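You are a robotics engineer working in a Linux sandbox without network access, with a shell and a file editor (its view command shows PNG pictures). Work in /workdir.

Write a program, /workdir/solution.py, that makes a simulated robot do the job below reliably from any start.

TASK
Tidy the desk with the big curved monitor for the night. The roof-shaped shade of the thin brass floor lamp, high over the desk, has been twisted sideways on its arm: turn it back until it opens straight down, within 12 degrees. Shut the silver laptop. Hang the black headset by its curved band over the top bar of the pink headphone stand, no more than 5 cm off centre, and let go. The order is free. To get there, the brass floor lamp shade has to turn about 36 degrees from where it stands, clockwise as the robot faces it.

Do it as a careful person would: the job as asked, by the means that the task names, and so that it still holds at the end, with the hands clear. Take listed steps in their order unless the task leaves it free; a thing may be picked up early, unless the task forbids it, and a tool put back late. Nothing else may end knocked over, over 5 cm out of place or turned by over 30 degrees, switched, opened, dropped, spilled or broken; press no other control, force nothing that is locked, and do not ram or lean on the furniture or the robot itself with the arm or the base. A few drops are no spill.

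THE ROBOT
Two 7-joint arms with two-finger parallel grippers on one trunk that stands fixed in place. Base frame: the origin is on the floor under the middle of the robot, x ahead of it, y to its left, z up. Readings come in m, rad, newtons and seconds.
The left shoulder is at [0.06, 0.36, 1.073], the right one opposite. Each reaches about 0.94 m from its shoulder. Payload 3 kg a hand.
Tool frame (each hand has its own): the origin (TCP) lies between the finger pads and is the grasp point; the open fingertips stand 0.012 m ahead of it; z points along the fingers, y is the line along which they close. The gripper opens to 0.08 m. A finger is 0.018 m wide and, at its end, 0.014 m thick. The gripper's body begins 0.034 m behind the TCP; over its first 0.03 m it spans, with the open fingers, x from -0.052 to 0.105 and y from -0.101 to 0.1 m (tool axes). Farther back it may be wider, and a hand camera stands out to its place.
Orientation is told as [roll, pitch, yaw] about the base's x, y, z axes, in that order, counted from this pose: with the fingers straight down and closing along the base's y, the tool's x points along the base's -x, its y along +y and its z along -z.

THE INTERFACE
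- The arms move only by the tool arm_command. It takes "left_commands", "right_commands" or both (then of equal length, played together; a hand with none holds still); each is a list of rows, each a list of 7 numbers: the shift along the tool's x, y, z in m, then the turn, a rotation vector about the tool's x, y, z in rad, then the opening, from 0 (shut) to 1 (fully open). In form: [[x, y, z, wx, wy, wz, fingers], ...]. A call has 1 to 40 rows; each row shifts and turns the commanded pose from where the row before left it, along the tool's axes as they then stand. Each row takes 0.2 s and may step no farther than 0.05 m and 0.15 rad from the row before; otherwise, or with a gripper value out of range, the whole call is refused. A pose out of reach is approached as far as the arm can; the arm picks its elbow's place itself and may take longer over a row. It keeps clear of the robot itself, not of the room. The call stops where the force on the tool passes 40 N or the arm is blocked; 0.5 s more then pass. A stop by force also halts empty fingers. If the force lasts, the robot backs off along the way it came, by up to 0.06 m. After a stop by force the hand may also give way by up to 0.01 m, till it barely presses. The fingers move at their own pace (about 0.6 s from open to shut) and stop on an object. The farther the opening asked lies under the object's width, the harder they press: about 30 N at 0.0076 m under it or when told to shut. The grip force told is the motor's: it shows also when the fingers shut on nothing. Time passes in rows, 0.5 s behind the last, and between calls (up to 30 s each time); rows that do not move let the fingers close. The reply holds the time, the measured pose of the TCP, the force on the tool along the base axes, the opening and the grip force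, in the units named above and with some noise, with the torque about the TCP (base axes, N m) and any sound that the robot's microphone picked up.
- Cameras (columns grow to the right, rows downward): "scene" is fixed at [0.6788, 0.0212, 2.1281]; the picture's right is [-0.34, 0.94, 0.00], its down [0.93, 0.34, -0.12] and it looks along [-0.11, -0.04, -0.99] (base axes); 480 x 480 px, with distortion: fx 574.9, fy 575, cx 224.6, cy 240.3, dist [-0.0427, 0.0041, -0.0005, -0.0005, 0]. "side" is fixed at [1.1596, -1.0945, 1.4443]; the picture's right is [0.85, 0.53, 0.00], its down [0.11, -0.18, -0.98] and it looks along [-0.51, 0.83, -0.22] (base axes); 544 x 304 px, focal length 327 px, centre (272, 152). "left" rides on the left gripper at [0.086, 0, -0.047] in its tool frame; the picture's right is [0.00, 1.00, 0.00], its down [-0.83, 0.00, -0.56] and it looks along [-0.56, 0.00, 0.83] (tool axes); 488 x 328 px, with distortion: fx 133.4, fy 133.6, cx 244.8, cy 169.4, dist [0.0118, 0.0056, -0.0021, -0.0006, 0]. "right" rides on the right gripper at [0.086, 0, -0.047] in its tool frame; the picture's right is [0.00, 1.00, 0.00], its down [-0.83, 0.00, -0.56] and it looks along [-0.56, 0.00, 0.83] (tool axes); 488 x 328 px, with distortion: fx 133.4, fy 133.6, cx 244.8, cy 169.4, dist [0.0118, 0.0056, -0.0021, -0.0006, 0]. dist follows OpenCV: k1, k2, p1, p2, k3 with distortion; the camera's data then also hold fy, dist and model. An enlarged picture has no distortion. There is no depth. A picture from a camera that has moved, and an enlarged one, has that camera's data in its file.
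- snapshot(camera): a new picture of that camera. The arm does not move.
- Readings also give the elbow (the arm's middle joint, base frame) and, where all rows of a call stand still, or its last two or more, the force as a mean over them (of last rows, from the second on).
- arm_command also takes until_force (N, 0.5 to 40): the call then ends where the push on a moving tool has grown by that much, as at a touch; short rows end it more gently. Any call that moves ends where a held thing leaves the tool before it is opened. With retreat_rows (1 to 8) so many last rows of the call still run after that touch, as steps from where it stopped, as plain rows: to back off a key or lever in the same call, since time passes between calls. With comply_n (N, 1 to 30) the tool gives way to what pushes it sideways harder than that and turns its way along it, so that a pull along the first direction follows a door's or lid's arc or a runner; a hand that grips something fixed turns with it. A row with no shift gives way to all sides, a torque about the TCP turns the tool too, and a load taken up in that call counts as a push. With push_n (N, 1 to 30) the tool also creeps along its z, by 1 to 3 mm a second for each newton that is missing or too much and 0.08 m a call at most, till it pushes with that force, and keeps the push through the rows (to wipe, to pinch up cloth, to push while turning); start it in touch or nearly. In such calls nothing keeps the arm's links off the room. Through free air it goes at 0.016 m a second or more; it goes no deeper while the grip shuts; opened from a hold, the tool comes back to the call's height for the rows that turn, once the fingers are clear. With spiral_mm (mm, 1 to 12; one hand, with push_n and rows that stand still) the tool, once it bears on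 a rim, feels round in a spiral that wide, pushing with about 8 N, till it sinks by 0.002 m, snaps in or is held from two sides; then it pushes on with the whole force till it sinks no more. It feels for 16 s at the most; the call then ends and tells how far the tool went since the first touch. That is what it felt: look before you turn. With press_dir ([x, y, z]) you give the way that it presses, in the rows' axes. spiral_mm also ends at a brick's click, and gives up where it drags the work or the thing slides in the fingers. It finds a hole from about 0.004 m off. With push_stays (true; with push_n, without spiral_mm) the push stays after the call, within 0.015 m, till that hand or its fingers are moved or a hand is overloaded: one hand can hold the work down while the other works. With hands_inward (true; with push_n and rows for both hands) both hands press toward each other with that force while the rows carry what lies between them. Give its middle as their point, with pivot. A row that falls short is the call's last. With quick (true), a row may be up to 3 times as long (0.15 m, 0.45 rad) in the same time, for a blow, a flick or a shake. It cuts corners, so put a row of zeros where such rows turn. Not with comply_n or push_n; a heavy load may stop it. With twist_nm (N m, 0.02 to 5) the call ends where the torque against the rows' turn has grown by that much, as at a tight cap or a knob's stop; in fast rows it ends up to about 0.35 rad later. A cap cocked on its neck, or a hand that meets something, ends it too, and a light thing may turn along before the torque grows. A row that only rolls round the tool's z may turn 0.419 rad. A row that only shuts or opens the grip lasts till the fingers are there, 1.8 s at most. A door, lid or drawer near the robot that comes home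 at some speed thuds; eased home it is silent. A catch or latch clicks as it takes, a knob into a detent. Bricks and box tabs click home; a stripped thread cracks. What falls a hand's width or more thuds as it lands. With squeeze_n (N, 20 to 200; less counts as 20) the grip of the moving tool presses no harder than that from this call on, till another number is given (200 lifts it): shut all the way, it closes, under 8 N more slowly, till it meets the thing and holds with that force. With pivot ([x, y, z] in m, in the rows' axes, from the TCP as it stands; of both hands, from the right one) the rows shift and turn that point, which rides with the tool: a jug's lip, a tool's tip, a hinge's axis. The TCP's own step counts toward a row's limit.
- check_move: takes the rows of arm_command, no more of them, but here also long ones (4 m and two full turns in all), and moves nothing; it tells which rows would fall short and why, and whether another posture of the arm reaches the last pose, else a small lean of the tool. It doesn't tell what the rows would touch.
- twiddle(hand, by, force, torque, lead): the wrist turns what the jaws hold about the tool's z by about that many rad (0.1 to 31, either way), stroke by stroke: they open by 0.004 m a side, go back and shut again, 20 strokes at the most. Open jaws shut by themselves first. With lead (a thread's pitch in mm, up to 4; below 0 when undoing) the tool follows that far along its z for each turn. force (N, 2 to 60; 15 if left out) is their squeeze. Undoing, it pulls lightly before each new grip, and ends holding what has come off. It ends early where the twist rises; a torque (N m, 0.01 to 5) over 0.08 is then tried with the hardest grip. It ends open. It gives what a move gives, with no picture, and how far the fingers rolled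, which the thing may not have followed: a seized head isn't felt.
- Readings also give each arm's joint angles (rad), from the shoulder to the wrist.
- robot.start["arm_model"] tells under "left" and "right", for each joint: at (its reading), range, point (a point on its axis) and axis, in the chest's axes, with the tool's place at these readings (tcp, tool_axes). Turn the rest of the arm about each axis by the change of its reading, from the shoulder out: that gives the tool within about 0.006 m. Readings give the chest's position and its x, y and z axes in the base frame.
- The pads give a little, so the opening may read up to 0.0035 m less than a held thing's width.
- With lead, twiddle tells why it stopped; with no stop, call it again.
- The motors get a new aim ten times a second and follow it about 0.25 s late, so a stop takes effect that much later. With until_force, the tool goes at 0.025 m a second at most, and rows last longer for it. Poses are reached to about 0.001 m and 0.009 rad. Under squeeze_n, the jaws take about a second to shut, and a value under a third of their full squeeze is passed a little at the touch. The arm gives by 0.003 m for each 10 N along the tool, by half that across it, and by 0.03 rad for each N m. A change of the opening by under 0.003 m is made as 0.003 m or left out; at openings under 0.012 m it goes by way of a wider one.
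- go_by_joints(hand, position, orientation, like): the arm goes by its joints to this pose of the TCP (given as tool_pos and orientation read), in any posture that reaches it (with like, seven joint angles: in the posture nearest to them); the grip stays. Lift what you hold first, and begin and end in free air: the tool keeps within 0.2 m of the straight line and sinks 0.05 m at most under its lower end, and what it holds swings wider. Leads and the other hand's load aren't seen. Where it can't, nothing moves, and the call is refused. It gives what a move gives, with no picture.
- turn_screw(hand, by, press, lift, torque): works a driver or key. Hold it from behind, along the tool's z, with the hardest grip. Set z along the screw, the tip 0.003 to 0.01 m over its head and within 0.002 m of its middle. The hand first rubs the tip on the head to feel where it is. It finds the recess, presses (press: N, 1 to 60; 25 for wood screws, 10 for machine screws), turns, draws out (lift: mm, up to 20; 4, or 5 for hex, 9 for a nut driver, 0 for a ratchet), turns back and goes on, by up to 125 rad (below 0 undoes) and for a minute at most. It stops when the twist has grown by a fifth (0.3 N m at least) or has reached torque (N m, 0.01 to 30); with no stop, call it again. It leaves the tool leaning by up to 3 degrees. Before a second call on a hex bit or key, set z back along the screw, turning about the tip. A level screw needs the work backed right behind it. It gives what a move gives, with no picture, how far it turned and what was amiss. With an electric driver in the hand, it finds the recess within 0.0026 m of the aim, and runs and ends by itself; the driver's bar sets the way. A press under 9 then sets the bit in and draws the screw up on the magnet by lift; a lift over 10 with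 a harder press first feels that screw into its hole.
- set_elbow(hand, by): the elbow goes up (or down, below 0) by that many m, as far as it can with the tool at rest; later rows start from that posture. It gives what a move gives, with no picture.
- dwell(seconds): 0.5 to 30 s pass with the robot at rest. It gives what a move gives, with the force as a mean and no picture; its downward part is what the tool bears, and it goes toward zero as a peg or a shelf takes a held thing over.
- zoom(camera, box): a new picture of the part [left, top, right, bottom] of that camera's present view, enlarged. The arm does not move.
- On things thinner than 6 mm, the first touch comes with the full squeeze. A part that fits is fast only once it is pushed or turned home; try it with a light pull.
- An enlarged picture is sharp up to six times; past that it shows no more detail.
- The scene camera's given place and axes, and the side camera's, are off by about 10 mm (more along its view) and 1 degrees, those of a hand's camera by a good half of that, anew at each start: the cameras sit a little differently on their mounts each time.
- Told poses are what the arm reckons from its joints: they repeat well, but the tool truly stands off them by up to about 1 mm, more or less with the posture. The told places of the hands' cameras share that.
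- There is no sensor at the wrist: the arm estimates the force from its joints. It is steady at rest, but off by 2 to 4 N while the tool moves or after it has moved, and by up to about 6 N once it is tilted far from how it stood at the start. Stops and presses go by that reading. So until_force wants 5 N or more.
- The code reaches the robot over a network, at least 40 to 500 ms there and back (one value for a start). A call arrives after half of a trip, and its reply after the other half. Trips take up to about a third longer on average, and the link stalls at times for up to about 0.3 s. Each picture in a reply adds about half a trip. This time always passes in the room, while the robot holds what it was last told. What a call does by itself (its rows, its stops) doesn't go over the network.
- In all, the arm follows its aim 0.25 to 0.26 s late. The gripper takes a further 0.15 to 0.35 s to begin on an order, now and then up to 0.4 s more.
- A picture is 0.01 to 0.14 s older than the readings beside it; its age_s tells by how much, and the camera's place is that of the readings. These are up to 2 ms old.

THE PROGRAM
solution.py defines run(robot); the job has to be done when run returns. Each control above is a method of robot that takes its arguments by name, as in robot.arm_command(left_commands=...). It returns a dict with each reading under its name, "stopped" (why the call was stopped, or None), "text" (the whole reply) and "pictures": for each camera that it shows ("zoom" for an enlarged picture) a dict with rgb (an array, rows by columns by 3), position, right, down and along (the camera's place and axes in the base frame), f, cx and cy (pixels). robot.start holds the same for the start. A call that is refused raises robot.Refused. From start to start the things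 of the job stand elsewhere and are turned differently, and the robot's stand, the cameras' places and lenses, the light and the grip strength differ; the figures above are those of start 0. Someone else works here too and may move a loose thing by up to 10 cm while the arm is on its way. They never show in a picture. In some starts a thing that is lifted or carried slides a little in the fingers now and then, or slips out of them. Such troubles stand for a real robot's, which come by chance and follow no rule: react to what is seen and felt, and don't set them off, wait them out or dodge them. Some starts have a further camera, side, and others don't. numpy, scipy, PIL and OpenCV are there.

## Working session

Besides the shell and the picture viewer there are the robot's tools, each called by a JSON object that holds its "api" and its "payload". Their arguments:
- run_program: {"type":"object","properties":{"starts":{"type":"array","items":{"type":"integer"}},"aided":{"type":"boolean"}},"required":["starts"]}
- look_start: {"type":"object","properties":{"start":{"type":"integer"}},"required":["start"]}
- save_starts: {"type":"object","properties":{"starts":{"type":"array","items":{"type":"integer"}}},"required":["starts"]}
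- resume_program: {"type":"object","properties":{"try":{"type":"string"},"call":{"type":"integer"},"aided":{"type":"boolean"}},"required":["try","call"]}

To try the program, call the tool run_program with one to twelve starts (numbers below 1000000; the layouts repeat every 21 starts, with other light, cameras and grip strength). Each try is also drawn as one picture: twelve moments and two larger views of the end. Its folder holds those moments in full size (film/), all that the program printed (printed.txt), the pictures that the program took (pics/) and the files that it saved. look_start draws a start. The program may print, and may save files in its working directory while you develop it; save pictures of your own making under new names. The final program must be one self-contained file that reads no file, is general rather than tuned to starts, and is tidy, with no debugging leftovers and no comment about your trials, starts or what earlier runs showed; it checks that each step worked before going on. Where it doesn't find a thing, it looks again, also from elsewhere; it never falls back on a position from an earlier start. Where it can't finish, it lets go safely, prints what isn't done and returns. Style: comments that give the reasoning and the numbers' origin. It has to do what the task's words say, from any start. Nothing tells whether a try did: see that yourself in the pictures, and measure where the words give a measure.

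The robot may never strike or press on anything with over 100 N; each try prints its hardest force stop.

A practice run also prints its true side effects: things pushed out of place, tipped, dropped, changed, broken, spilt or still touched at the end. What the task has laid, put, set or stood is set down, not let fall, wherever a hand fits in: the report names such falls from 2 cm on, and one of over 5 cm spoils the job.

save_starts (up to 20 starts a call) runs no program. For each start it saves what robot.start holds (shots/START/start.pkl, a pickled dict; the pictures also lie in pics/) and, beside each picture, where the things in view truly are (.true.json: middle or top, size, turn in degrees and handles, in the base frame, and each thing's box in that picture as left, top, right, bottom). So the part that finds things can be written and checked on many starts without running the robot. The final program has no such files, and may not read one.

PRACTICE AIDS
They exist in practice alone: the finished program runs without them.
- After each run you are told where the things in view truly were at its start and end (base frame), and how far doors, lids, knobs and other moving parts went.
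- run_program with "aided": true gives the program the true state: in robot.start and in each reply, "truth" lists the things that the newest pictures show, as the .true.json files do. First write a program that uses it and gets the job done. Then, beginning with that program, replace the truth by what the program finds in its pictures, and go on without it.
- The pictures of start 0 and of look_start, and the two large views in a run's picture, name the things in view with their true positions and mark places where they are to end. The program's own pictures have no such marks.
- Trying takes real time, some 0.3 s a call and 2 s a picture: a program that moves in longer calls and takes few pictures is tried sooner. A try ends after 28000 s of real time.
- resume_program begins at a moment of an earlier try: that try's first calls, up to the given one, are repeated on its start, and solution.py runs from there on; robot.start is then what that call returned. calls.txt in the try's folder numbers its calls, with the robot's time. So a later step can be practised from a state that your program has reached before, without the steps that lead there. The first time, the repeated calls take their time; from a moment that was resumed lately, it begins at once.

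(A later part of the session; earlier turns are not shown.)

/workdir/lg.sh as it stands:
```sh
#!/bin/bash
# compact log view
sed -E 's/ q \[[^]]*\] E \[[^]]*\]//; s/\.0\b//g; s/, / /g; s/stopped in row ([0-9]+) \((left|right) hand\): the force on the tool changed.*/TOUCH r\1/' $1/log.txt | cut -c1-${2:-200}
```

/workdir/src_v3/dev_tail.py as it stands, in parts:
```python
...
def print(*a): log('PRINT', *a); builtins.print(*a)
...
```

```bash
cd /workdir && ./lg.sh runs/028_start63 230 | head -190
```

```text
  #1 L 5 {} t 1.7 [0.2994 0.2199 1.3497] [-0 0 0] F [-0.3 -1.4 -0.1] gap 0.0799  
  #2 R 9 {} t 4.4 [0.3002 -0.4203 1.3488] [0 0 0] F [0.4 -2.2 1] gap 0.0799  
  #3 L 6 {} t 6.5 [0.3002 0.2194 1.351] [0 -45 0] F [-1.3 1.5 -1.8] gap 0.0799  
  #4 R 6 {} t 8.6 [0.3003 -0.4187 1.3506] [-0 -45 0] F [0.2 -2.5 2.8] gap 0.0799  
  #7 L 6 {} t 11.9 [0.2994 0.2207 1.3502] [0 -0 -1] F [1.3 0.5 -0.9] gap 0.0799  
  #8 R 6 {} t 14 [0.3 -0.4207 1.3502] [0 -1 -0] F [0.1 -2 2.4] gap 0.0799  
SEARCH SHADE [5 6] [0.79 0.58] err 0.598 0.08 1.313 -0.629 -0 0.008 0 pose [597.5 79.6 1312.7 -36 -0 0.4 0] 1.8s
SEARCH STAND [9 10] [0.77 0.55] err 0.527 0.235 0.721 0 0.002 0.319 0 pose [527.4 235.1 721.3 0 0.1 18.3 0] 1.3s
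  #11 L 8 {} t 20.8 [0.4344 0.171 1.0751] [0 -11 35] F [0 -0.5 -0.6] gap 0.0799  
  #13 L 5 {} t 23.3 [0.467 0.2346 1.0932] [0 -0 0] F [-0.4 -0.7 -1] gap 0.0799  
  #15 L 9 {} t 26.6 [0.4926 0.3307 1.0595] [0 -11 -70] F [-1.7 -0.1 -1.5] gap 0.0799  
FIT STAND [12 14 16] [0.97 0.9  0.94] err 0.531 0.221 0.721 -0.003 -0.006 0.019 0 moved [3.5 -14 -0 -0.2 -0.4 -17.2 0] mounts [-7.8 -7.9 3 -7.8 -1.2 2.8 0 0 0 0 0 0]
  #17 L 10 {} t 30.2 [0.3016 0.2176 1.3501] [0 0 0] F [-1.4 -1 -2.2] gap 0.0799  
SEARCH HEADSET [18 19] [0.91 0.94] err 0.42 0.049 0.762 -0.012 -0.002 1.409 0 pose [419.7 49.1 762 -0.7 -0.1 80.8 0] 2.8s
  #20 L 8 {} t 36.7 [0.4032 0.0476 1.1202] [-0 10 0] F [-0.7 -0.3 -1] gap 0.0799  
  #22 L 9 {} t 40.1 [0.4002 0.1037 1.1131] [-0 2 -70] F [1.1 0.2 -0.5] gap 0.0799  
FIT HEADSET [21 23] [0.96 0.89] err 0.418 0.049 0.763 -0.002 0.001 1.411 0 moved [-1.7 -0.4 1 0.6 0.1 0.1 0] mounts [-8.5 -7.8 3.8 -6.8 -0.5 2.6 0 0 0 0 0 0]
  #24 L 5 {} t 42.8 [0.4136 0.0217 0.96] [-0 0 -99] F [0.6 0 -1.6] gap 0.0363  
CONFIRM HEADSET [25] [0.95] err 0.418 0.049 0.763 -0 0.002 -1.732 0 pose [417.7 49.2 763 -0 0.1 -99.3 0] 0.1s
  #26 L 3 {} t 44.9 [0.4132 0.0208 0.9279] [0 -0 -99] F [1 1.1 1.6] gap 0.0363  
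CONFIRM HEADSET [27] [0.89] err 0.418 0.049 0.763 -0 0.002 -1.732 0 pose [418 49.3 763 -0 0.1 -99.2 0] 0.1s
  #28 L 8 {'until_force': 8} t 48.1 [0.4138 0.0216 0.9019] [0 0 -99] F [0.4 -0.9 -0.3] gap 0.0363  
  #29 L 8 {'until_force': 8} t 50.6 [0.4136 0.0216 0.89] [0 -0 -99] F [0.6 -0.7 -1] gap 0.0363  
  #30 L 1 {'squeeze_n': 200} t 52.2 [0.4136 0.0216 0.89] [0 -0 -99] F [0.3 -0.8 -1.2] gap 0.0158  
CONFIRM LOOSE_HEADSET [31] [0.77] err 0.418 0.05 0.762 -0.005 0.001 -1.727 0 pose [418.3 49.6 762 -0.3 0 -99 0] 0.3s
  #32 L 8 {} t 55.7 [0.448 0.0157 0.9036] [-12 -0 -99] F [-1.7 0.7 -2.8] gap 0.0158  
CONFIRM LOOSE_HEADSET [33] [0.77] err 0.427 0.048 0.778 -0.208 0.006 -1.709 0 pose [427.2 48.3 777.8 -11.9 0.4 -97.9 0] 0.2s
  #34 L 40 {} t 61.3 [0.4669 0.0342 0.9113] [-11 -0 -78] F [0.3 -1.3 -3] gap 0 stopped in row 19 (left hand): the held thing left the tool; the commanded pose is now the 
    SHORT 0.0689 1.418
  #35 L 1 {} t 62.8 [0.467 0.0341 0.9116] [-11 -1 -78] F [0.2 -1.2 -2.7] gap 0.0158  
  #36 L 3 {} t 64.5 [0.4764 0.0368 0.9596] [-11 -1 -78] F [-0.4 -1.5 0.1] gap 0.0158  
PRINT Hanging the headset: the left hand was stopped: stopped in row 19 (left hand): the held thing left the tool; the commanded pose is now the measured one
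  #37 L 14 {} t 68.2 [0.3004 0.2198 1.3504] [-0 -0 -0] F [0.4 0.4 -0.5] gap 0.0799  
SEARCH STAND [38 39] [0.75 0.26] err 0.529 0.222 0.721 -0 0.001 -3.25 0 pose [528.6 221.9 721.1 -0 0.1 -186.2 0] 1.4s
  #40 L 8 {} t 73.3 [0.4353 0.1582 1.0749] [0 -11 35] F [-2 -0.1 -0.9] gap 0.0799  
  #42 L 5 {} t 75.8 [0.4683 0.2209 1.0935] [-0 0 -0] F [1.2 -1.7 0.9] gap 0.0799  
  #44 L 9 {} t 79 [0.4931 0.3178 1.0603] [0 -11 -70] F [0.6 -1.9 -1.3] gap 0.0799  
FIT STAND [41 43 45] [0.57 0.72 0.46] err 0.531 0.221 0.721 0 0.009 -3.087 0 moved [2.1 -0.8 0.2 0 0.5 9.4 0] mounts [-8.2 -7.6 4.3 -6.2 -1.1 3.2 0 0 0 0 0 0]
  #46 L 10 {} t 82.8 [0.2994 0.2199 1.3489] [0 -0 0] F [0.9 -0.9 -0.2] gap 0.0799  
  #47 L 0 {'hand': 'left' 'position': [0.3 0.22 1.35] 'orientation': [0 0 0] 'like': [0.496 -0.74 0.016 2.004 0.012 1.876 0.513]} t 85 [0.2998 0.22 1.3501] [-0 0 0] F [0.5 -0.4 1.1] gap 0.0799  
SEARCH HEADSET [48 49] [0.31 0.44] err 0.496 0.088 0.762 -0.026 -0.002 1.717 0 pose [495.7 88.4 762.1 -1.5 -0.1 98.4 0] 2.7s
SEARCH LOOSE_HEADSET [48 49] [0.82 0.87] err 0.503 0.064 0.763 1.8 -0.014 1.709 0 pose [503.4 63.7 763.3 103.2 -0.8 97.9 0] 19.7s
  #50 L 10 {} t 111.5 [0.4469 0.0677 1.0542] [0 -6 -0] F [-0.3 -0.5 -3] gap 0.0799  
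  #52 L 12 {} t 115.3 [0.5058 0.1791 1.0459] [-0 -10 -70] F [0.1 0 -2.2] gap 0.0799  
FIT LOOSE_HEADSET [51 53] [0.89 0.77] err 0.503 0.062 0.762 1.798 0 1.696 0 moved [-0.6 -1.9 -1.4 -0.1 0.8 -0.8 0] mounts [-8.5 -7.9 3.9 -7.3 -0.3 2.2 0 0 0 0 0 0]
  #54 L 10 {} t 119 [0.2977 0.2201 1.3484] [0 -1 -0] F [0.4 -1 -0.3] gap 0.0799  
  #55 L 15 {} t 123.1 [0.5089 -0.0038 0.9599] [-0 1 7] F [-1.8 -1 -1.8] gap 0.0597  
  #56 L 36 {'until_force': 8} t 131.1 [0.5126 -0.0031 0.7828] [0 -0 7] F [-1 2.3 0.2] gap 0.0597  
  #57 L 1 {'squeeze_n': 20} t 132.8 [0.5125 -0.0032 0.7829] [0 -0 7] F [-1.1 2.1 0.1] gap 0.034  
  #58 L 40 {'until_force': 15} t 141.8 [0.475 0.1888 0.7833] [0 -0 7] F [0.1 -3.2 0.6] gap 0.034  
  #59 L 40 {'until_force': 15} t 151.4 [0.4384 0.382 0.7846] [0 -0 7] F [-0.8 -1.7 -2.1] gap 0.034  
  #60 L 40 {'until_force': 15} t 160.3 [0.4019 0.43 0.784] [0 -0 -36] F [0.5 -1.3 -2.2] gap 0.034  
  #61 L 40 {'until_force': 15} t 169.2 [0.4079 0.4902 0.787] [1 0 -79] F [-1.1 -1.2 -1.2] gap 0.034  
  #62 L 10 {'until_force': 15} t 172.1 [0.415 0.5028 0.7875] [1 1 -90] F [-1.4 -1 0] gap 0.0343  
  #63 L 1 {} t 174.5 [0.4153 0.5032 0.7847] [0 0 -90] F [-0.5 -1.9 -0.6] gap 0.0502  
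  #64 L 9 {} t 177.2 [0.414 0.502 0.9582] [0 1 -90] F [-1.2 -0.1 -0.6] gap 0.0502  
  #65 L 13 {} t 180.9 [0.2998 0.2224 1.3499] [0 0 -0] F [0 -1 -2] gap 0.0799  
  #66 L 0 {'hand': 'left' 'position': [0.3 0.22 1.35] 'orientation': [0 0 0] 'like': [0.496 -0.74 0.016 2.004 0.012 1.876 0.513]} t 184.7 [0.3005 0.2203 1.3501] [0 0 -0] F [-1.3 0.8 0.1] gap 0.0799  
SEARCH STAND [67 68] [0.51 0.41] err 0.284 -0.51 0.721 0.004 -0.002 -0.861 0 pose [284.2 -510.1 721 0.2 -0.1 -49.3 0] 1.2s
  #69 L 22 {} t 191.3 [0.2222 -0.3477 1.1538] [1 -8 25] F [-0.7 0.6 -1.3] gap 0.0799  ['left hand out of reach approached as far as the arm can: row 16 (row 16: the arm would meet the other arm; short by 0.012 m and 0.017 rad)']
    SHORT 0.2421 0.182
  #71 L 5 {} t 193.1 [0.2231 -0.347 1.1548] [1 -8 25] F [-0.7 1.7 -1.2] gap 0.0799  ['left hand out of reach approached as far as the arm can: row 1 (row 1: the arm would meet the other arm; short by 0.035 m and 0.087 rad)']
    SHORT 0.1747 0.457
  #73 L 12 {} t 197 [0.2479 -0.4107 1.0654] [-0 -11 -64] F [-0.9 1.5 0] gap 0.0799  ['left hand out of reach approached as far as the arm can: row 12 (row 12: the arm would meet the other arm; short by 0.007 m and 0.105 rad)']
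    SHORT 0.0072 0.102
FIT STAND [70 72 74] [0.29 0.35 0.42] err 0.281 -0.508 0.72 0.005 -0.002 -0.79 0 moved [-2.7 1.7 -1.1 0.1 0 4.1 0] mounts [-8.2 -7.2 3.4 -7.6 -0.9 2.8 0 0 0 0 0 0]
  #75 L 18 {} t 202.2 [0.2997 0.2192 1.3515] [0 -0 0] F [-2 -1.5 -1.2] gap 0.0799  
  #76 L 7 {} t 204.6 [0.2987 0.0193 1.2005] [-0 0 0] F [-0.6 0.2 0.8] gap 0.0799  
  #77 R 5 {} t 206.6 [0.3188 -0.3209 1.1997] [-0 -0 -0] F [1.8 -0.6 1.9] gap 0.0799  
  #80 L 7 {} t 210 [0.3007 0.2215 1.3501] [-0 -0 0] F [-0.1 -0.5 0] gap 0.0799  
  #81 R 5 {} t 212.1 [0.3016 -0.4198 1.3495] [0 1 0] F [0.5 -1.9 1.4] gap 0.0799  
SEARCH STAND [78 79] [0.59 0.46] err 0.565 0.472 0.721 0 -0.007 -0.697 0 pose [564.8 471.6 721.1 0 -0.4 -39.9 0] 1.2s
  #82 L 10 {} t 216.1 [0.4722 0.406 1.0766] [0 -11 35] F [-0.5 1.1 -1.6] gap 0.0799  
  #84 L 5 {} t 218.6 [0.5055 0.4722 1.0923] [-0 -0 -0] F [-1.2 -1.1 0.4] gap 0.0799  
  #86 L 9 {} t 222.1 [0.5293 0.5665 1.0597] [0 -11 -70] F [0.1 -1.3 -0.8] gap 0.0799  
FIT STAND [83 85 87] [0.89 0.89 0.91] err 0.567 0.471 0.721 0.016 -0.014 -0.51 0 moved [2.5 -0.8 0.3 0.9 -0.4 10.7 0] mounts [-7.6 -7.5 4.1 -5.2 -1.6 1.6 0 0 0 0 0 0]
  #88 L 13 {} t 226.3 [0.2993 0.2205 1.3489] [0 -0 -0] F [-0.1 -1 0] gap 0.0799  
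  #89 L 0 {'hand': 'left' 'position': [0.3 0.22 1.35] 'orientation': [0 0 0] 'like': [0.496 -0.74 0.016 2.004 0.012 1.876 0.513]} t 228.8 [0.3001 0.2203 1.3502] [-0 -0 0] F [-1.9 0.1 -0.4] gap 0.0799  
SEARCH HEADSET [90 91] [0.27 0.32] err 0.5 0.436 0.762 -0.083 0.002 1.511 0 pose [500.4 435.9 762 -4.8 0.1 86.6 0] 2.7s
SEARCH LOOSE_HEADSET [90 91] [0.88 0.94] err 0.482 0.509 0.762 1.855 -0.079 0.041 0 pose [481.7 509.4 761.7 106.3 -4.5 2.4 0] 18.3s
  #92 L 11 {} t 254.3 [0.4671 0.4639 1.0678] [0 10 0] F [-0.4 -0.6 -0.7] gap 0.0799  
  #94 L 9 {} t 257.8 [0.4635 0.5176 1.0642] [-0 2 -70] F [-0.6 -1.5 1.5] gap 0.0799  
FIT LOOSE_HEADSET [93 95] [0.75 0.76] err 0.481 0.506 0.767 1.903 -0.067 0.046 0 moved [-0.7 -2.9 5.3 2.7 0.7 0.2 0] mounts [-7.6 -7.3 4.2 -4.9 -2.8 2.2 0 0 0 0 0 0]
  #96 L 12 {} t 261.9 [0.3005 0.2186 1.3485] [0 -0 0] F [1 1.9 -1] gap 0.0799  
  #97 L 13 {} t 265.5 [0.4145 0.5026 0.9597] [-0 -0 -88] F [0.7 -1.6 0] gap 0.0601  
  #98 L 36 {'until_force': 8} t 273.5 [0.4186 0.5039 0.7831] [0 0 -87] F [-1 -0.1 0] gap 0.0601  
  #99 L 1 {'squeeze_n': 20} t 275.5 [0.4186 0.5044 0.7834] [0 0 -87] F [-1.5 -0.9 -0.4] gap 0.035  
  #100 L 40 {'until_force': 15} t 284.4 [0.4465 0.3053 0.7803] [0 0 -87] F [-2.6 4.3 4.7] gap 0.034  
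  #101 L 11 {'until_force': 15} t 287.5 [0.4521 0.2834 0.7799] [0 -0 -90] F [-3 0.6 2.4] gap 0.034  
  #102 L 1 {} t 289 [0.4526 0.2834 0.7782] [-0 -0 -90] F [-1.5 -0.3 -1.5] gap 0.0502  
  #103 L 10 {} t 292 [0.4533 0.2843 0.9588] [-0 -0 -90] F [0.2 -0.5 -3.9] gap 0.0502  
  #104 L 12 {} t 295.4 [0.2999 0.2201 1.3494] [0 0 0] F [-0.3 -1.3 -1.4] gap 0.0799  
SEARCH STAND [105 106] [0.62 0.31] err 0.571 0.471 0.721 -0 -0 -2.995 0 pose [571.2 471.5 721 -0 -0 -171.6 0] 1.3s
  #107 L 10 {} t 300.9 [0.4795 0.4051 1.0754] [-0 -11 35] F [0.3 0 -1.7] gap 0.0799  
  #109 L 5 {} t 303.5 [0.5106 0.4704 1.0933] [0 -0 -0] F [-0.6 -0.4 -1.8] gap 0.0799  
  #111 L 9 {} t 306.7 [0.5363 0.5669 1.0594] [-0 -11 -70] F [-1.5 -1.2 -0.9] gap 0.0799  
FIT STAND [108 110 112] [0.61 0.57 0.48] err 0.574 0.47 0.722 -0.003 0.008 -2.935 0 moved [3.1 -1.7 1 -0.1 0.4 3.5 0] mounts [-7.4 -7.1 5.1 -4.7 -2.2 1.6 0 0 0 0 0 0]
  #113 L 13 {} t 310.9 [0.3004 0.2196 1.3499] [0 -0 0] F [-1 0.2 -2.3] gap 0.0799  
SEARCH HEADSET [114 115] [0.4 0.4] err 0.494 0.291 0.762 -0.019 -0.003 -0.003 0 pose [493.5 291.1 761.8 -1.1 -0.1 -0.1 0] 2.6s
SEARCH LOOSE_HEADSET [114 115] [0.84 0.92] err 0.518 0.286 0.759 1.841 -0.026 0.014 0 pose [517.7 285.7 759.2 105.5 -1.5 0.8 0] 17.3s
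  #116 L 9 {} t 334.9 [0.481 0.2375 1.0628] [-0 6 -0] F [0.1 -0.1 -0.8] gap 0.0799  
  #118 L 9 {} t 338.1 [0.4983 0.2926 1.0619] [0 2 -70] F [0.2 -1.8 -0.7] gap 0.0799  
FIT LOOSE_HEADSET [117 119] [0.72 0.78] err 0.517 0.285 0.763 1.873 -0.014 0.012 0 moved [-0.3 -1 3.5 1.9 0.7 -0.1 0] mounts [-7.4 -7.2 4.3 -4.3 -2.7 2.3 0 0 0 0 0 0]
  #120 L 9 {} t 341.5 [0.5199 0.1559 0.9603] [-0 0 2] F [-0.5 0.5 -0.9] gap 0.0363  
CONFIRM HEADSET [121] [0.88] err 0.517 0.285 0.763 1.819 -0.016 0.01 0 pose [517 285.2 762.5 104.2 -0.9 0.6 0] 0.1s
  #122 L 3 {} t 343.6 [0.5193 0.1548 0.9284] [0 -0 1] F [0.8 -0.3 0.5] gap 0.0363  
CONFIRM HEADSET [123] [0.89] err 0.517 0.285 0.762 1.819 -0.016 0.01 0 pose [517.1 285.2 762.5 104.2 -0.9 0.6 0] 0.1s
  #124 L 40 {'until_force': 8} t 353.2 [0.5186 0.1536 0.7761] [-0 0 1] F [-0.4 -1.9 -1.8] gap 0.0363  
  #125 L 9 {'until_force': 8} t 355.9 [0.5185 0.1532 0.7408] [-0 0 1] F [-2 -1.1 -1.3] gap 0.0363  
  #126 L 9 {'until_force': 8} t 358.8 [0.5192 0.1536 0.7326] [-0 0 1] F [-1.7 -0.5 0.5] gap 0.0363 TOUCH r9
  #127 L 1 {} t 359.9 [0.5191 0.1538 0.7335] [-0 0 1] F [-0.7 -0.3 -1.8] gap 0.0363  
  #128 L 1 {'squeeze_n': 20} t 361.4 [0.519 0.1535 0.7335] [0 -0 1] F [0.1 -0.5 -0.2] gap 0.0168  
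  #129 L 19 {} t 366.1 [0.5174 0.2345 0.9037] [-0 0 1] F [0.1 -2.5 -4.6] gap 0.0162  
CONFIRM LOOSE_HEADSET [130] [0.88] err 0.517 0.313 0.794 0.612 -0.017 0.019 0 pose [517 313.1 793.9 35.1 -0.9 1.1 0] 0.4s
  #131 L 1 {} t 368.4 [0.5189 0.2343 0.904] [-0 1 1] F [-0.6 -1.4 -4.7] gap 0.0162  
  #132 L 20 {'until_force': 6} t 372.5 [0.5187 0.2333 0.8759] [-0 1 1] F [-0.7 -1.4 -2.5] gap 0.0162 TOUCH r16
  #133 L 1 {} t 374 [0.5181 0.2342 0.8759] [-0 1 1] F [-1 -1.2 -1.2] gap 0.0221  
CONFIRM LOOSE_HEADSET [134] [0.79] err 0.515 0.311 0.764 0.624 -0.01 0.022 0 pose [514.9 311.3 763.9 35.7 -0.6 1.2 0] 0.1s
  #135 L 24 {} t 380.4 [0.5418 0.3378 0.8909] [-0 0 1] F [-0.3 -1.2 -1.9] gap 0.0221  
CONFIRM LOOSE_HEADSET [136] [0.89] err 0.514 0.338 0.764 -0.026 -0.011 0.019 0 pose [514.2 338.3 764.4 -1.5 -0.6 1.1 0] 0.2s
  #137 L 1 {} t 382.3 [0.5401 0.3424 0.8924] [-0 0 0] F [0.6 -1.6 -1.1] gap 0.0221  
  #138 L 1 {'squeeze_n': 200} t 383.9 [0.5401 0.3422 0.8923] [0 -0 0] F [-0.1 -1.5 -1.2] gap 0.0158  
CONFIRM LOOSE_HEADSET [139] [0.8] err 0.514 0.339 0.764 -0.036 -0.014 0.017 0 pose [514.2 338.6 764.3 -2.1 -0.8 1 0] 0.2s
  #140 L 9 {} t 387.4 [0.5412 0.301 0.9051] [14 0 1] F [0.6 -1.4 -4.8] gap 0.0158  
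CONFIRM LOOSE_HEADSET [141] [0.9] err 0.514 0.326 0.764 0.167 -0.013 0.041 0 pose [514.3 326.4 763.9 9.5 -0.7 2.4 0] 0.2s
  #142 L 1 {} t 389.3 [0.5431 0.3007 0.9051] [14 1 1] F [-0.6 -2.7 -0.6] gap 0.0158  
  #143 L 5 {'until_force': 6} t 390.8 [0.5432 0.3009 0.9047] [14 1 1] F [-0.6 -2.9 0.7] gap 0.0158 TOUCH r3
  #144 L 1 {} t 392.4 [0.5432 0.3006 0.9047] [14 1 1] F [-0.8 -2.5 0.4] gap 0.0218  
CONFIRM LOOSE_HEADSET [145] [0.93] err 0.516 0.326 0.764 0.184 -0.008 0.039 0 pose [516.3 325.8 763.5 10.5 -0.4 2.2 0] 0.1s
  #146 L 16 {} t 397.2 [0.5423 0.3346 0.892] [-0 0 2] F [1.9 -1.7 -0.7] gap 0.0218  
CONFIRM LOOSE_HEADSET [147] [0.92] err 0.516 0.333 0.764 0.001 -0.012 0.036 0 pose [516.3 333.3 764.4 0 -0.7 2 0] 0.2s
  #148 L 1 {} t 399 [0.5436 0.3343 0.8919] [0 -0 2] F [0.8 0.6 -0.9] gap 0.0218  
  #149 L 1 {'squeeze_n': 200} t 400.6 [0.5436 0.3343 0.8921] [1 -0 2] F [0.7 0.5 -0.6] gap 0.0158  
CONFIRM LOOSE_HEADSET [150] [0.82] err 0.516 0.334 0.764 -0.004 -0.017 0.037 0 pose [516.1 334 764.5 -0.2 -1 2.1 0] 0.3s
  #151 L 8 {} t 403.9 [0.5449 0.2988 0.9054] [12 0 2] F [-0.9 -0.5 -2.9] gap 0.0158  
CONFIRM LOOSE_HEADSET [152] [0.82] err 0.516 0.325 0.781 0.2 -0.012 0.039 0 pose [515.7 324.7 780.5 11.5 -0.7 2.2 0] 0.3s
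  #153 L 3 {} t 406.3 [0.5467 0.2887 0.9047] [12 0 2] F [-1.6 0.8 -2.7] gap 0.0158  
  #154 L 40 {} t 415.2 [0.5599 0.3076 0.9101] [12 0 -44] F [-0.2 -0.3 -4.6] gap 0.0158  
  #155 L 40 {} t 424.1 [0.5746 0.3266 0.9145] [12 1 -89] F [0.4 0.2 -4.5] gap 0.0158  
  #156 L 40 {} t 433.1 [0.5882 0.3454 0.9183] [12 1 -135] F [-2.1 -0.3 -4] gap 0.0158  
  #157 L 40 {} t 442 [0.6039 0.3332 0.9209] [-1 1 -169] F [-1.9 -0.9 -1.7] gap 0.0158  
  #158 L 10 {} t 444.9 [0.6085 0.3085 0.9207] [-12 1 -169] F [-0.6 -0.8 -2] gap 0.0158  
  #159 R 16 {} t 449 [0.476 0.0974 1.0837] [-0 -36 72] F [-2.7 -0.3 1.8] gap 0.0799  
CONFIRM LOOSE_HEADSET [160 161] [0.24 0.1 ] err 0.66 0.343 0.808 -0.207 0.15 -2.95 0 pose [659.7 343.3 807.8 -11.9 8.6 -169.1 0] 0.5s
  #162 L 1 {} t 451.7 [0.6092 0.3087 0.9216] [-12 0 -169] F [-1.4 -1.7 -3.6] gap 0.0158  
  #163 L 21 {'until_force': 6} t 453.6 [0.6088 0.3086 0.9162] [-12 0 -169] F [0.3 0.2 -1.9] gap 0.0158 TOUCH r5
  #164 L 1 {} t 455.4 [0.6093 0.3086 0.9163] [-12 0 -169] F [-0.1 0.8 -0.4] gap 0.0218  
  #165 L 1 {} t 456.7 [0.6093 0.3085 0.9163] [-12 0 -169] F [0.3 0.6 -0.2] gap 0.038  
  #166 L 3 {} t 458.2 [0.611 0.3 0.9592] [-12 1 -169] F [0.2 -0.9 -1.5] gap 0.038  
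PRINT Hanging the headset: the headset is no longer where it was
  #167 L 28 {} t 464.7 [0.2998 0.2191 1.3491] [-0 0 0] F [0.3 -1.1 -2.2] gap 0.0799  
  #168 R 16 {} t 468.9 [0.2984 -0.4196 1.349] [0 0 -0] F [0.1 -1.6 0.4] gap 0.0799  
  #169 L 0 {'hand': 'left' 'position': [0.3 0.22 1.35] 'orientation': [0 0 0] 'like': [0.496 -0.74 0.016 2.004 0.012 1.876 0.513]} t 471.4 [0.3 0.22 1.3503] [-0 0 0] F [-1.2 -0.8 -2.2] gap 0.0799  
SEARCH STAND [170 171] [0.31 0.42] err 0.277 -0.433 0.721 0.001 0.001 0.914 0 pose [276.6 -432.8 721.1 0 0.1 52.4 0] 1.3s
  #172 L 20 {} t 478.7 [0.2025 -0.3727 1.1173] [1 -9 29] F [0.5 -1 0.6] gap 0.0799  ['left hand out of reach approached as far as the arm can: row 17 (row 17: the arm is stretched; short by 0.016 m and 0.017 rad)']
    SHORT 0.1330 0.112
  #174 L 4 {} t 480.5 [0.203 -0.375 1.1161] [1 -9 27] F [1 -1.4 -0.1] gap 0.0799  ['left hand out of reach approached as far as the arm can: row 1 (row 1: the arm is stretched; short by 0.014 m and 0.105 rad)']
    SHORT 0.0640 0.502
  #176 L 13 {} t 484.8 [0.2413 -0.3382 1.06] [0 -11 -70] F [-0.3 -0.9 -1.5] gap 0.0799  
FIT STAND [173 175 177] [0.29 0.27 0.3 ] err 0.277 -0.429 0.722 -0.003 0.007 0.711 0 moved [0.7 3.4 0.8 -0.2 0.4 -11.6 0] mounts [-6.7 -7.9 3.9 -4.3 -4.6 5 0 0 0 0 0 0]
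  #178 L 16 {} t 489.6 [0.299 0.2201 1.3488] [-0 0 0] F [0.2 -1.4 -0.9] gap 0.0799  
  #179 L 7 {} t 492 [0.2992 0.0207 1.1999] [0 0 0] F [0.4 0.4 -1.2] gap 0.0799  
  #180 R 5 {} t 493.9 [0.3199 -0.3199 1.2003] [-0 0 0] F [0.8 -0.8 4] gap 0.0799  
  #183 L 7 {} t 497.4 [0.3002 0.2201 1.3492] [-0 0 0] F [-0.2 -0.2 -2.8] gap 0.0799  
  #184 R 5 {} t 499.3 [0.299 -0.4201 1.3498] [0 -0 -0] F [1.1 -2 2.2] gap 0.0799  
SEARCH STAND [181 182] [0.84 0.14] err 0.595 0.477 0.721 0.002 0 -0.013 0 pose [595.4 476.7 721.2 0.1 0 -0.8 0] 1.3s
  #185 L 10 {} t 503.4 [0.5037 0.4127 1.077] [-0 -11 35] F [-0.9 0.3 -0.6] gap 0.0799  
  #187 L 5 {} t 505.9 [0.5349 0.4757 1.0926] [0 0 -0] F [-0.2 -1.8 0.1] gap 0.0799  
  #189 L 9 {} t 509.2 [0.5606 0.5718 1.0598] [0 -11 -70] F [0.6 -1.8 -1.4] gap 0.0799  
FIT STAND [186 188 190] [1.   0.99 0.92] err 0.596 0.479 0.722 0.001 0.016 -0.08 0 moved [0.7 2 0.9 -0.1 0.9 -3.8 0] mounts [-7.3 -7.7 5.1 -6.1 -2.5 3.4 0 0 0 0 0 0]
  #191 L 14 {} t 513.6 [0.3025 0.2186 1.3501] [0 0 1] F [0.8 -0.2 -1.2] gap 0.0799  
  #192 L 0 {'hand': 'left' 'position': [0.3 0.22 1.35] 'orientation': [0 0 0] 'like': [0.496 -0.74 0.016 2.004 0.012 1.876 0.513]} t 516.1 [0.2998 0.2199 1.3503] [-0 -0 0] F [0.1 0.6 0] gap 0.0799  
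SEARCH HEADSET [193 194] [0.45 0.48] err 0.523 0.311 0.762 -0.089 -0.005 0.362 0 pose [522.7 311.2 762 -5.1 -0.3 20.7 0] 3.1s
SEARCH LOOSE_HEADSET [193 194] [0.88 0.91] err 0.524 0.313 0.758 1.826 -0.03 0.354 0 pose [524.3 313.1 757.7 104.6 -1.7 20.3 0] 21.1s
  #195 L 10 {} t 544.5 [0.5152 0.2787 1.0642] [0 10 -0] F [-1.1 0.3 -1.7] gap 0.0799  
  #197 L 9 {} t 547.8 [0.5117 0.3323 1.0596] [-0 2 -70] F [-1.6 -0.8 -1.6] gap 0.0799  
FIT LOOSE_HEADSET [196 198] [0.79 0.81] err 0.522 0.31 0.763 1.858 -0.014 0.355 0 moved [-2.4 -2.6 5.1 1.8 0.9 0 0] mounts [-7.4 -7.7 5 -5.7 -3.3 3.8 0 0 0 0 0 0]
  #199 L 12 {} t 551.8 [0.5675 0.1892 0.9605] [-0 -0 21] F [-1.1 1.7 -0.8] gap 0.0363  
CONFIRM HEADSET [200] [0.94] err 0.522 0.311 0.762 1.811 -0.016 0.354 0 pose [521.7 310.8 762.3 103.8 -0.9 20.3 0] 0.1s
  #201 L 3 {} t 554 [0.5679 0.1883 0.9272] [-0 0 21] F [1.6 -0.6 -0.2] gap 0.0363  
CONFIRM HEADSET [202] [0.93] err 0.522 0.311 0.762 1.812 -0.016 0.354 0 pose [521.6 311.2 762.1 103.8 -0.9 20.3 0] 0.1s
  #203 L 40 {'until_force': 8} t 563.7 [0.5671 0.1888 0.7714] [0 0 21] F [0.1 2.3 0.5] gap 0.0363  
  #204 L 8 {'until_force': 8} t 566.2 [0.5674 0.1892 0.7397] [0 0 21] F [-0.4 0.5 1.2] gap 0.0363  
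  #205 L 8 {'until_force': 8} t 568.6 [0.5672 0.1891 0.7342] [0 0 21] F [1.4 0.7 0.8] gap 0.0363 TOUCH r7
  #206 L 1 {} t 569.7 [0.5673 0.1891 0.7353] [0 0 21] F [1.2 0.6 -0.6] gap 0.0363  
  #207 L 1 {'squeeze_n': 20} t 571.2 [0.5673 0.189 0.7352] [0 0 21] F [0.4 -0.1 -0.5] gap 0.0168  
  #208 L 19 {} t 575.9 [0.5396 0.2619 0.9038] [-0 0 21] F [-0.2 -1.6 -3.1] gap 0.0162  
CONFIRM LOOSE_HEADSET [209] [0.93] err 0.514 0.335 0.791 0.599 -0.013 0.354 0 pose [514 334.9 790.9 34.3 -0.8 20.3 0] 0.5s
  #210 L 1 {} t 578.3 [0.5409 0.2627 0.9041] [-0 1 21] F [-0.5 -1.3 -2.4] gap 0.0162  
  #211 L 19 {'until_force': 6} t 582.7 [0.5407 0.2618 0.8765] [-0 1 21] F [-1.5 -0.7 -2.2] gap 0.0162 TOUCH r17
```

View /workdir/runs/028_start63/film.png

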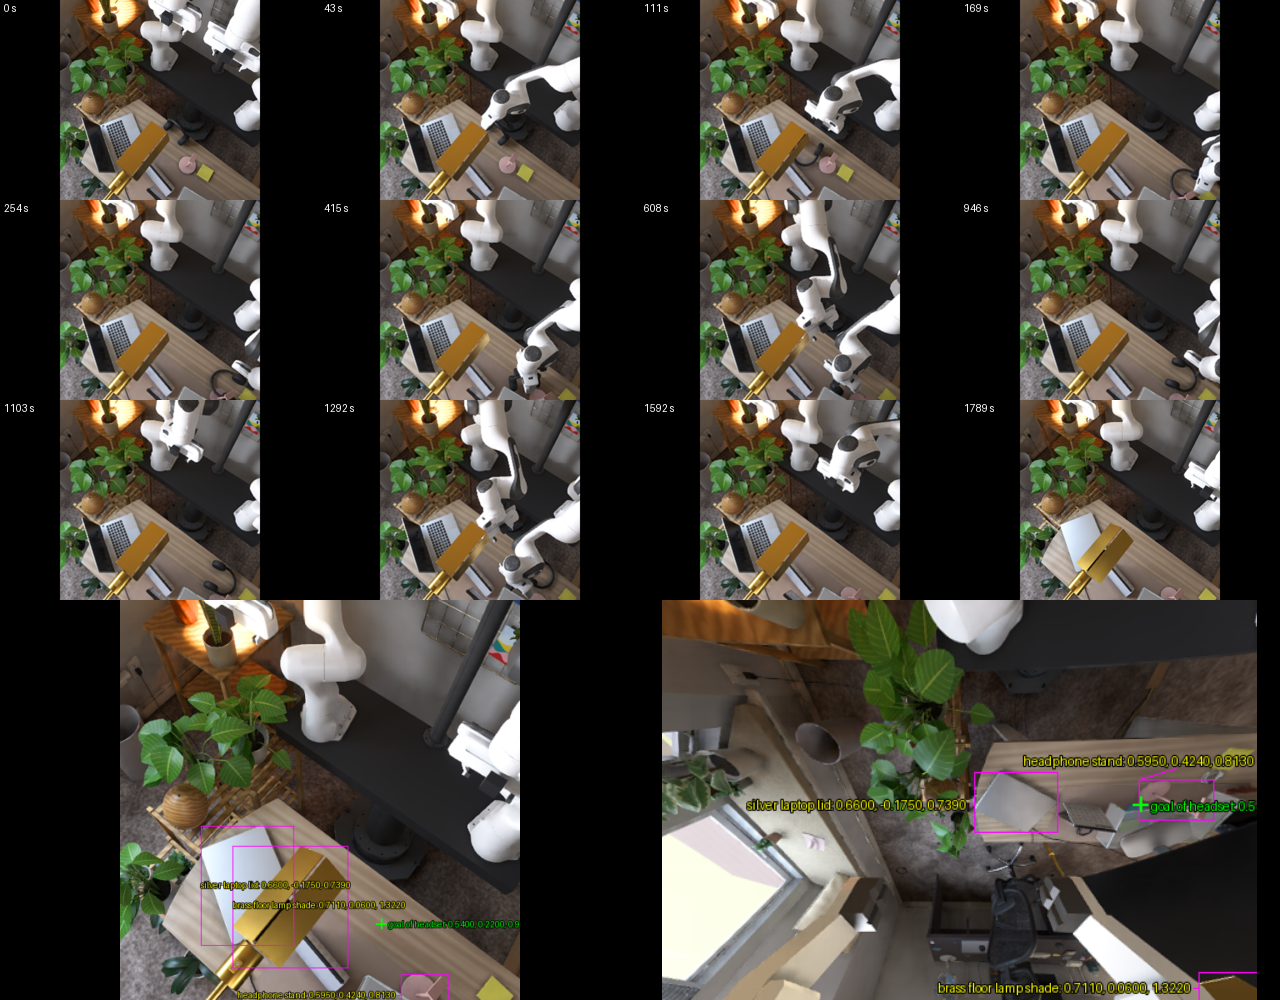

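```bash
cd /workdir && cat rep.py; cat t3.py; grep -h "FIT STAND" runs/02[3-8]*/log.txt | wc -l; grep  "FIT STAND" runs/02[3-8]*/log.txt | sed -E 's/mounts.*//' | awk '{ if ($0 ~ /\[0\.[0-7]/) print }' | cut -c1-220 | head -40
```

```text
"""offline replay helpers"""
import sys,time,pickle,cv2,glob,re,numpy as np
exec(open('/workdir/src/p1_vision.py').read()+open('/workdir/src/p2_arm.py').read()+open('/workdir/src/p3_job.py').read())
from off import load
from tile import tile
np.set_printoptions(precision=4,suppress=True,linewidth=220)
THINGS={'lamp shade':SHADE,'headphone stand':STAND,'headset':HEADSET,'laptop':LAPTOP}
U=np.array([1000,1000,1000,57.3,57.3,57.3,57.3])
def entries(d):
    D=pickle.load(open(d+'/dump.pkl','rb'))
    files=sorted(glob.glob(d+'/pics/*_zoom.png'))
    ns=sorted({n for e in D for n,h in e['views']})
    for e in D:
        e['files']=[files[e['idx'][k]] if 'idx' in e else files[ns.index(n)] for k,(n,h) in enumerate(e['views'])]
    return D
def views(e): return [View(load(f),h) for f,(n,h) in zip(e['files'],e['views'])]
def draw(thing,pose,vs,mounts,scale=1):
    ims=[]
    for v in vs:
        im=cv2.resize(v.rgb[:,:,::-1].clip(0,255).astype(np.uint8),None,fx=scale,fy=scale,interpolation=cv2.INTER_CUBIC)
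        for u in Outline(thing,pose,v,mounts).pixels: cv2.circle(im,tuple(int(round(a)) for a in (u+.5)*scale-.5),0 if scale==1 else 1,(0,255,0),-1)
        ims.append(im)
    return ims
from rep import *
D=entries('runs/024_start59')
e=[x for x in D if x['kind']=='confirm' and x['T']=='LOOSE_HEADSET'][0]
eyes=Eyes(); eyes.mounts,eyes.doubt=e['mounts']
cam=frame([0.086,0,-0.047],Rotation.from_matrix(np.array([[0,1,0],[-0.83,0,-0.56],[-0.56,0,0.83]]).T).as_matrix())
v0,v1=[View(load('runs/023_start59/pics/%s_zoom.png'%n),'left') for n in ('037','039')]
t0,t1=[v.camera@np.linalg.inv(cam) for v in (v0,v1)]
f0=eyes.search(LOOSE_HEADSET,[e['pose']],[v0]); held=seen_from(t0,frame_of(f0.pose)); print(f0.support,f0.pose*U)
ims=[]
for slides in ((0,),(0,0.007,0.014)):
    g=[pose_from(t1@shift(z=s)@spin(0,rad(w))@held) for s in slides for w in range(-18,19,6)]
    f=eyes.search(LOOSE_HEADSET,g,[v1]); h=seen_from(t1,frame_of(f.pose))
    print(f.support,f.pose*U,apart(held,h),(np.linalg.inv(h)[:3,3]-np.linalg.inv(held)[:3,3])*1000)
    ims+=draw(LOOSE_HEADSET,f.pose,[v1],f.mounts)
tile(ims,'view/a.png',2,700,470)
133
runs/024_start59/log.txt:FIT STAND [112, 114] [0.52 0.71] err [1.9, 0.4, -0.8, -0.4, -0.4, -0.0, 0.0]  moved [-1.6, -1.8, 0.6, -0.2, -0.1, 0.9, 0.0] 
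runs/025_start44/log.txt:FIT STAND [42, 44, 46] [0.85 0.94 0.9 ] err [1.1, -0.7, 0.2, -0.2, -0.3, -0.9, 0.0]  moved [0.0, -4.0, 0.0, -0.0, -0.3, -32.6, 0.0] 
runs/025_start44/log.txt:FIT STAND [153, 155] [0.59 0.72] err [1.4, -1.6, -2.4, 0.3, -0.2, -0.4, 0.0]  moved [0.9, -2.2, -0.6, 0.4, -0.2, 0.2, 0.0] 
runs/025_start45/log.txt:FIT STAND [42, 44, 46] [0.93 0.95 0.9 ] err [-0.6, -0.6, 0.4, -0.0, -0.0, -0.2, 0.0]  moved [0.2, -2.6, -0.0, -0.1, 0.0, -0.5, 0.0] 
runs/025_start45/log.txt:FIT STAND [151, 153] [0.62 0.76] err [-0.1, -0.7, -1.1, 0.2, -0.1, 0.1, 0.0]  moved [1.4, -0.9, -0.4, 0.2, -0.2, 0.2, 0.0] 
runs/025_start49/log.txt:FIT STAND [103, 105] [0.62 0.78] err [-0.1, -0.8, -1.3, 0.3, -0.2, -0.4, 0.0]  moved [-0.5, -1.5, -0.3, 0.3, 0.1, -0.1, 0.0] 
runs/025_start53/log.txt:FIT STAND [12, 14, 16] [0.98 0.9  0.9 ] err [0.2, 0.9, -0.2, 0.1, -0.1, 0.3, 0.0]  moved [-2.6, -1.0, -0.5, 0.1, -0.2, 4.6, 0.0] 
runs/025_start53/log.txt:FIT STAND [44, 46, 48] [0.83 0.74 0.89] err [1.2, 1.6, -0.1, 0.2, -0.1, 0.7, 0.0]  moved [0.1, -2.6, -0.2, -0.0, -0.1, -3.3, 0.0] 
runs/025_start53/log.txt:FIT STAND [66, 68, 70] [0.82 0.86 0.89] err [0.3, 1.6, -0.2, 0.4, -0.0, -0.3, 0.0]  moved [0.1, -1.6, -0.4, 0.1, -0.1, -4.5, 0.0] 
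runs/025_start53/log.txt:FIT STAND [89, 91, 93] [0.8  0.9  0.86] err [0.6, 0.9, -0.3, 0.5, 0.1, 0.1, 0.0]  moved [1.0, 0.2, -0.5, 0.4, 0.2, 1.3, 0.0] 
runs/025_start53/log.txt:FIT STAND [105, 107, 109] [0.82 0.91 0.87] err [0.6, 0.7, -0.2, 0.5, 0.1, -0.0, 0.0]  moved [2.4, 0.8, -0.3, 0.4, 0.2, 4.0, 0.0] 
runs/025_start53/log.txt:FIT STAND [129, 131, 133] [0.78 0.88 0.86] err [0.1, -0.5, 0.2, -0.0, -0.1, -0.5, 0.0]  moved [1.3, -0.5, 0.1, 0.0, 0.0, -1.2, 0.0] 
runs/025_start53/log.txt:FIT STAND [152, 154, 156] [0.78 0.88 0.89] err [0.1, 0.5, 0.1, 0.4, 0.1, -0.3, 0.0]  moved [1.3, -0.0, -0.1, 0.4, 0.1, -2.2, 0.0] 
runs/025_start53/log.txt:FIT STAND [168, 170, 172] [0.79 0.86 0.86] err [0.3, 0.5, 0.0, 0.4, 0.1, -0.3, 0.0]  moved [2.4, 1.1, -0.0, 0.3, 0.2, -0.0, 0.0] 
runs/025_start53/log.txt:FIT STAND [192, 194, 196] [0.8  0.87 0.83] err [0.3, -0.6, 0.1, -0.4, -0.2, 0.1, 0.0]  moved [1.5, 0.5, -0.0, -0.3, -0.1, -3.4, 0.0] 
runs/025_start53/log.txt:FIT STAND [215, 217, 219] [0.81 0.87 0.85] err [0.6, 0.3, 0.1, 0.0, -0.2, 0.1, 0.0]  moved [-0.9, 1.0, -0.2, 0.1, -0.2, -2.3, 0.0] 
runs/025_start53/log.txt:FIT STAND [231, 233, 235] [0.83 0.9  0.84] err [0.7, 0.7, 0.0, 0.1, -0.1, 0.2, 0.0]  moved [0.6, 0.9, -0.2, 0.1, -0.0, -2.9, 0.0] 
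runs/025_start53/log.txt:FIT STAND [255, 257, 259] [0.81 0.88 0.84] err [1.0, -0.0, -0.1, 0.1, -0.1, -0.2, 0.0]  moved [0.5, 0.9, -0.3, 0.2, -0.1, -3.5, 0.0] 
runs/025_start53/log.txt:FIT STAND [279, 281, 283] [0.45 0.58 0.59] err [-1.1, -6.6, 1.7, -0.9, -0.9, -13.6, 0.0]  moved [0.3, 2.1, 0.4, -0.7, -0.9, 11.9, 0.0] 
runs/025_start53/log.txt:FIT STAND [295, 297, 299] [0.46 0.6  0.59] err [-1.2, -6.3, 1.8, -1.2, -0.9, -12.0, 0.0]  moved [0.3, 1.5, 0.6, -1.0, -0.8, 9.5, 0.0] 
runs/025_start53/log.txt:FIT STAND [343, 345, 347] [0.83 0.9  0.84] err [1.1, 0.5, 0.0, 0.4, -0.1, 0.4, 0.0]  moved [0.7, 0.4, -0.1, 0.5, -0.1, -5.5, 0.0] 
runs/025_start53/log.txt:FIT STAND [423, 425, 427] [0.81 0.9  0.87] err [1.1, 0.6, -0.1, 0.4, -0.2, -0.0, 0.0]  moved [0.5, 0.3, -0.3, 0.4, -0.1, -4.7, 0.0] 
runs/025_start53/log.txt:FIT STAND [447, 449, 451] [0.79 0.9  0.89] err [0.9, 0.6, -0.2, 0.1, -0.2, -0.0, 0.0]  moved [-0.7, 0.6, -0.4, 0.2, -0.3, -5.0, 0.0] 
runs/025_start53/log.txt:FIT STAND [471, 473, 475] [0.83 0.9  0.86] err [0.8, 0.3, -0.3, 0.1, -0.2, 0.2, 0.0]  moved [0.6, 0.0, -0.5, 0.2, -0.2, -4.8, 0.0] 
runs/025_start54/log.txt:FIT STAND [42, 44, 46] [0.91 0.85 0.84] err [-1.9, 1.6, -0.0, 0.1, 0.0, -0.8, 0.0]  moved [0.2, -1.2, -0.4, 0.0, -0.0, -8.0, 0.0] 
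runs/025_start54/log.txt:FIT STAND [157, 159] [0.57 0.74] err [-1.8, 1.7, -0.6, 0.4, 0.0, -0.8, 0.0]  moved [-0.2, -0.2, -0.7, 0.4, -0.1, -0.1, 0.0] 
runs/025_start55/log.txt:FIT STAND [151, 153] [0.66 0.75] err [-0.6, 0.4, -1.5, 0.2, -0.2, -0.4, 0.0]  moved [0.3, -0.9, -0.6, 0.2, 0.1, 0.6, 0.0] 
runs/026_start44/log.txt:FIT STAND [127, 129] [0.62 0.66] err [1.0, -1.1, -2.1, 0.3, -0.2, -0.6, 0.0]  moved [0.1, -1.5, -0.4, 0.4, -0.0, 0.1, 0.0] 
runs/026_start45/log.txt:FIT STAND [43, 45, 47] [0.73 0.71 0.89] err [-0.7, -0.0, 0.3, 0.0, -0.0, -0.1, 0.0]  moved [2.3, -1.9, -0.0, -0.0, -0.0, -1.2, 0.0] 
runs/026_start45/log.txt:FIT STAND [102, 104] [0.63 0.81] err [-0.9, -0.5, -1.4, 0.3, -0.1, -0.4, 0.0]  moved [0.2, -1.3, -0.5, 0.2, -0.1, 0.4, 0.0] 
runs/026_start47/log.txt:FIT STAND [97, 99] [0.64 0.75] err [2.4, -1.8, -1.4, 0.2, -0.3, 0.2, 0.0]  moved [1.2, -1.7, -0.2, 0.3, -0.1, 1.0, 0.0] 
runs/026_start49/log.txt:FIT STAND [98, 100] [0.64 0.79] err [0.2, -0.7, -1.4, 0.3, -0.1, -0.3, 0.0]  moved [-0.6, -1.9, -0.0, 0.2, 0.1, 0.2, 0.0] 
runs/026_start53/log.txt:FIT STAND [12, 14, 16] [0.96 0.9  0.92] err [0.5, 1.0, 0.0, 0.0, -0.1, -0.0, 0.0]  moved [-2.3, -3.2, -0.2, 0.1, -0.2, 2.9, 0.0] 
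runs/026_start53/log.txt:FIT STAND [44, 46, 48] [0.84 0.8  0.89] err [0.5, 0.8, 0.2, -0.1, -0.1, -0.5, 0.0]  moved [-0.2, -1.4, 0.0, -0.1, -0.2, 10.5, 0.0] 
runs/026_start53/log.txt:FIT STAND [98, 100] [0.56 0.73] err [0.9, 0.9, -0.4, 0.1, -0.2, -0.8, 0.0]  moved [1.1, 0.2, -0.7, 0.2, 0.0, 0.1, 0.0] 
runs/026_start54/log.txt:FIT STAND [127, 129] [0.57 0.71] err [-1.3, 1.3, -0.8, 0.5, -0.0, -0.6, 0.0]  moved [0.1, -0.5, -0.7, 0.3, -0.1, -0.2, 0.0] 
runs/027_start39/log.txt:FIT STAND [12, 14, 16] [0.98 0.9  0.91] err [0.4, -1.5, -0.4, -0.1, -0.1, -0.0, 0.0]  moved [7.2, -9.2, -0.7, -0.1, -0.1, 1.3, 0.0] 
runs/027_start39/log.txt:FIT STAND [131, 133] [0.59 0.66] err [1.4, -1.7, -1.5, 0.1, -0.2, -0.2, 0.0]  moved [0.4, -1.8, -0.2, 0.3, -0.0, 0.6, 0.0] 
runs/027_start42/log.txt:FIT STAND [43, 45, 47] [0.96 0.96 0.93] err [0.0, 0.4, 0.2, 0.0, -0.1, 0.2, 0.0]  moved [0.3, 0.7, -0.0, 0.1, -0.0, 5.6, 0.0] 
runs/027_start42/log.txt:FIT STAND [105, 107] [0.63 0.77] err [0.1, 0.0, -0.0, 0.2, -0.1, -0.2, 0.0]  moved [0.1, -1.1, -0.5, 0.2, 0.1, -0.0, 0.0] 
```

```bash
cd /workdir && grep "SEARCH STAND" runs/02[3-8]*/log.txt | sed -E 's/err.*pose//' | cut -c6-160 | awk '{print}' | python3 -c "
import sys,re
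n=0
for l in sys.stdin:
    n+=1
    m=re.findall(r'\[([^\]]*)\]',l)
    sup=list(map(float,m[1].split()));p=list(map(float,m[2].split(',')))
    if abs(p[5])>25 or sum(sup)/2<0.5: print(l.strip())
print(n)"
```

```text
025_start44/log.txt:SEARCH STAND [39, 40] [0.7  0.75]  [481.5, 173.3, 721.1, -0.2, 0.0, 31.7, 0.0] 1.5s
025_start53/log.txt:SEARCH STAND [276, 277] [0.7  0.76]  [475.1, 198.3, 721.3, -0.2, -0.0, -42.5, 0.0] 1.5s
025_start53/log.txt:SEARCH STAND [292, 293] [0.71 0.7 ]  [474.8, 199.2, 721.2, -0.2, -0.2, -38.5, 0.0] 1.4s
027_start58/log.txt:SEARCH STAND [40, 41] [0.81 0.67]  [479.4, 170.6, 721.4, -0.1, -0.0, 47.2, 0.0] 1.5s
028_start63/log.txt:SEARCH STAND [38, 39] [0.75 0.26]  [528.6, 221.9, 721.1, -0.0, 0.1, -186.2, 0.0] 1.4s
028_start63/log.txt:SEARCH STAND [67, 68] [0.51 0.41]  [284.2, -510.1, 721.0, 0.2, -0.1, -49.3, 0.0] 1.2s
028_start63/log.txt:SEARCH STAND [78, 79] [0.59 0.46]  [564.8, 471.6, 721.1, 0.0, -0.4, -39.9, 0.0] 1.2s
028_start63/log.txt:SEARCH STAND [105, 106] [0.62 0.31]  [571.2, 471.5, 721.0, -0.0, -0.0, -171.6, 0.0] 1.3s
028_start63/log.txt:SEARCH STAND [170, 171] [0.31 0.42]  [276.6, -432.8, 721.1, 0.0, 0.1, 52.4, 0.0] 1.3s
028_start63/log.txt:SEARCH STAND [181, 182] [0.84 0.14]  [595.4, 476.7, 721.2, 0.1, 0.0, -0.8, 0.0] 1.3s
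028_start63/log.txt:SEARCH STAND [238, 239] [0.51 0.42]  [283.8, -510.1, 721.2, 0.0, -0.0, -48.7, 0.0] 1.4s
028_start63/log.txt:SEARCH STAND [249, 250] [0.44 0.45]  [287.6, -504.8, 721.0, 0.1, 0.0, -129.6, 0.0] 1.5s
028_start63/log.txt:SEARCH STAND [319, 320] [0.49 0.31]  [282.5, -510.5, 721.1, 0.0, 0.1, -54.4, 0.0] 1.4s
028_start63/log.txt:SEARCH STAND [331, 332] [0.43 0.36]  [287.8, -505.8, 721.2, 0.1, 0.1, -129.0, 0.0] 1.5s
028_start63/log.txt:SEARCH STAND [407, 408] [0.31 0.48]  [284.8, -498.6, 720.8, -0.0, 0.1, 2.0, 0.0] 1.3s
028_start63/log.txt:SEARCH STAND [418, 419] [0.49 0.49]  [276.9, -491.9, 720.7, -0.1, -0.1, -39.9, 0.0] 1.5s
028_start63/log.txt:SEARCH STAND [512, 513] [0.51 0.46]  [281.9, -507.9, 721.1, -0.1, -0.1, -48.7, 0.0] 1.4s
028_start63/log.txt:SEARCH STAND [524, 525] [0.5  0.44]  [243.6, -444.7, 721.5, 0.1, -0.1, 91.6, 0.0] 1.3s
028_start63/log.txt:SEARCH STAND [537, 538] [0.58 0.66]  [596.9, 480.5, 721.4, -0.1, 0.1, -123.0, 0.0] 1.5s
028_start63/log.txt:SEARCH STAND [596, 597] [0.62 0.33]  [593.5, 426.3, 721.2, 0.1, -0.0, -165.9, 0.0] 1.4s
109
```

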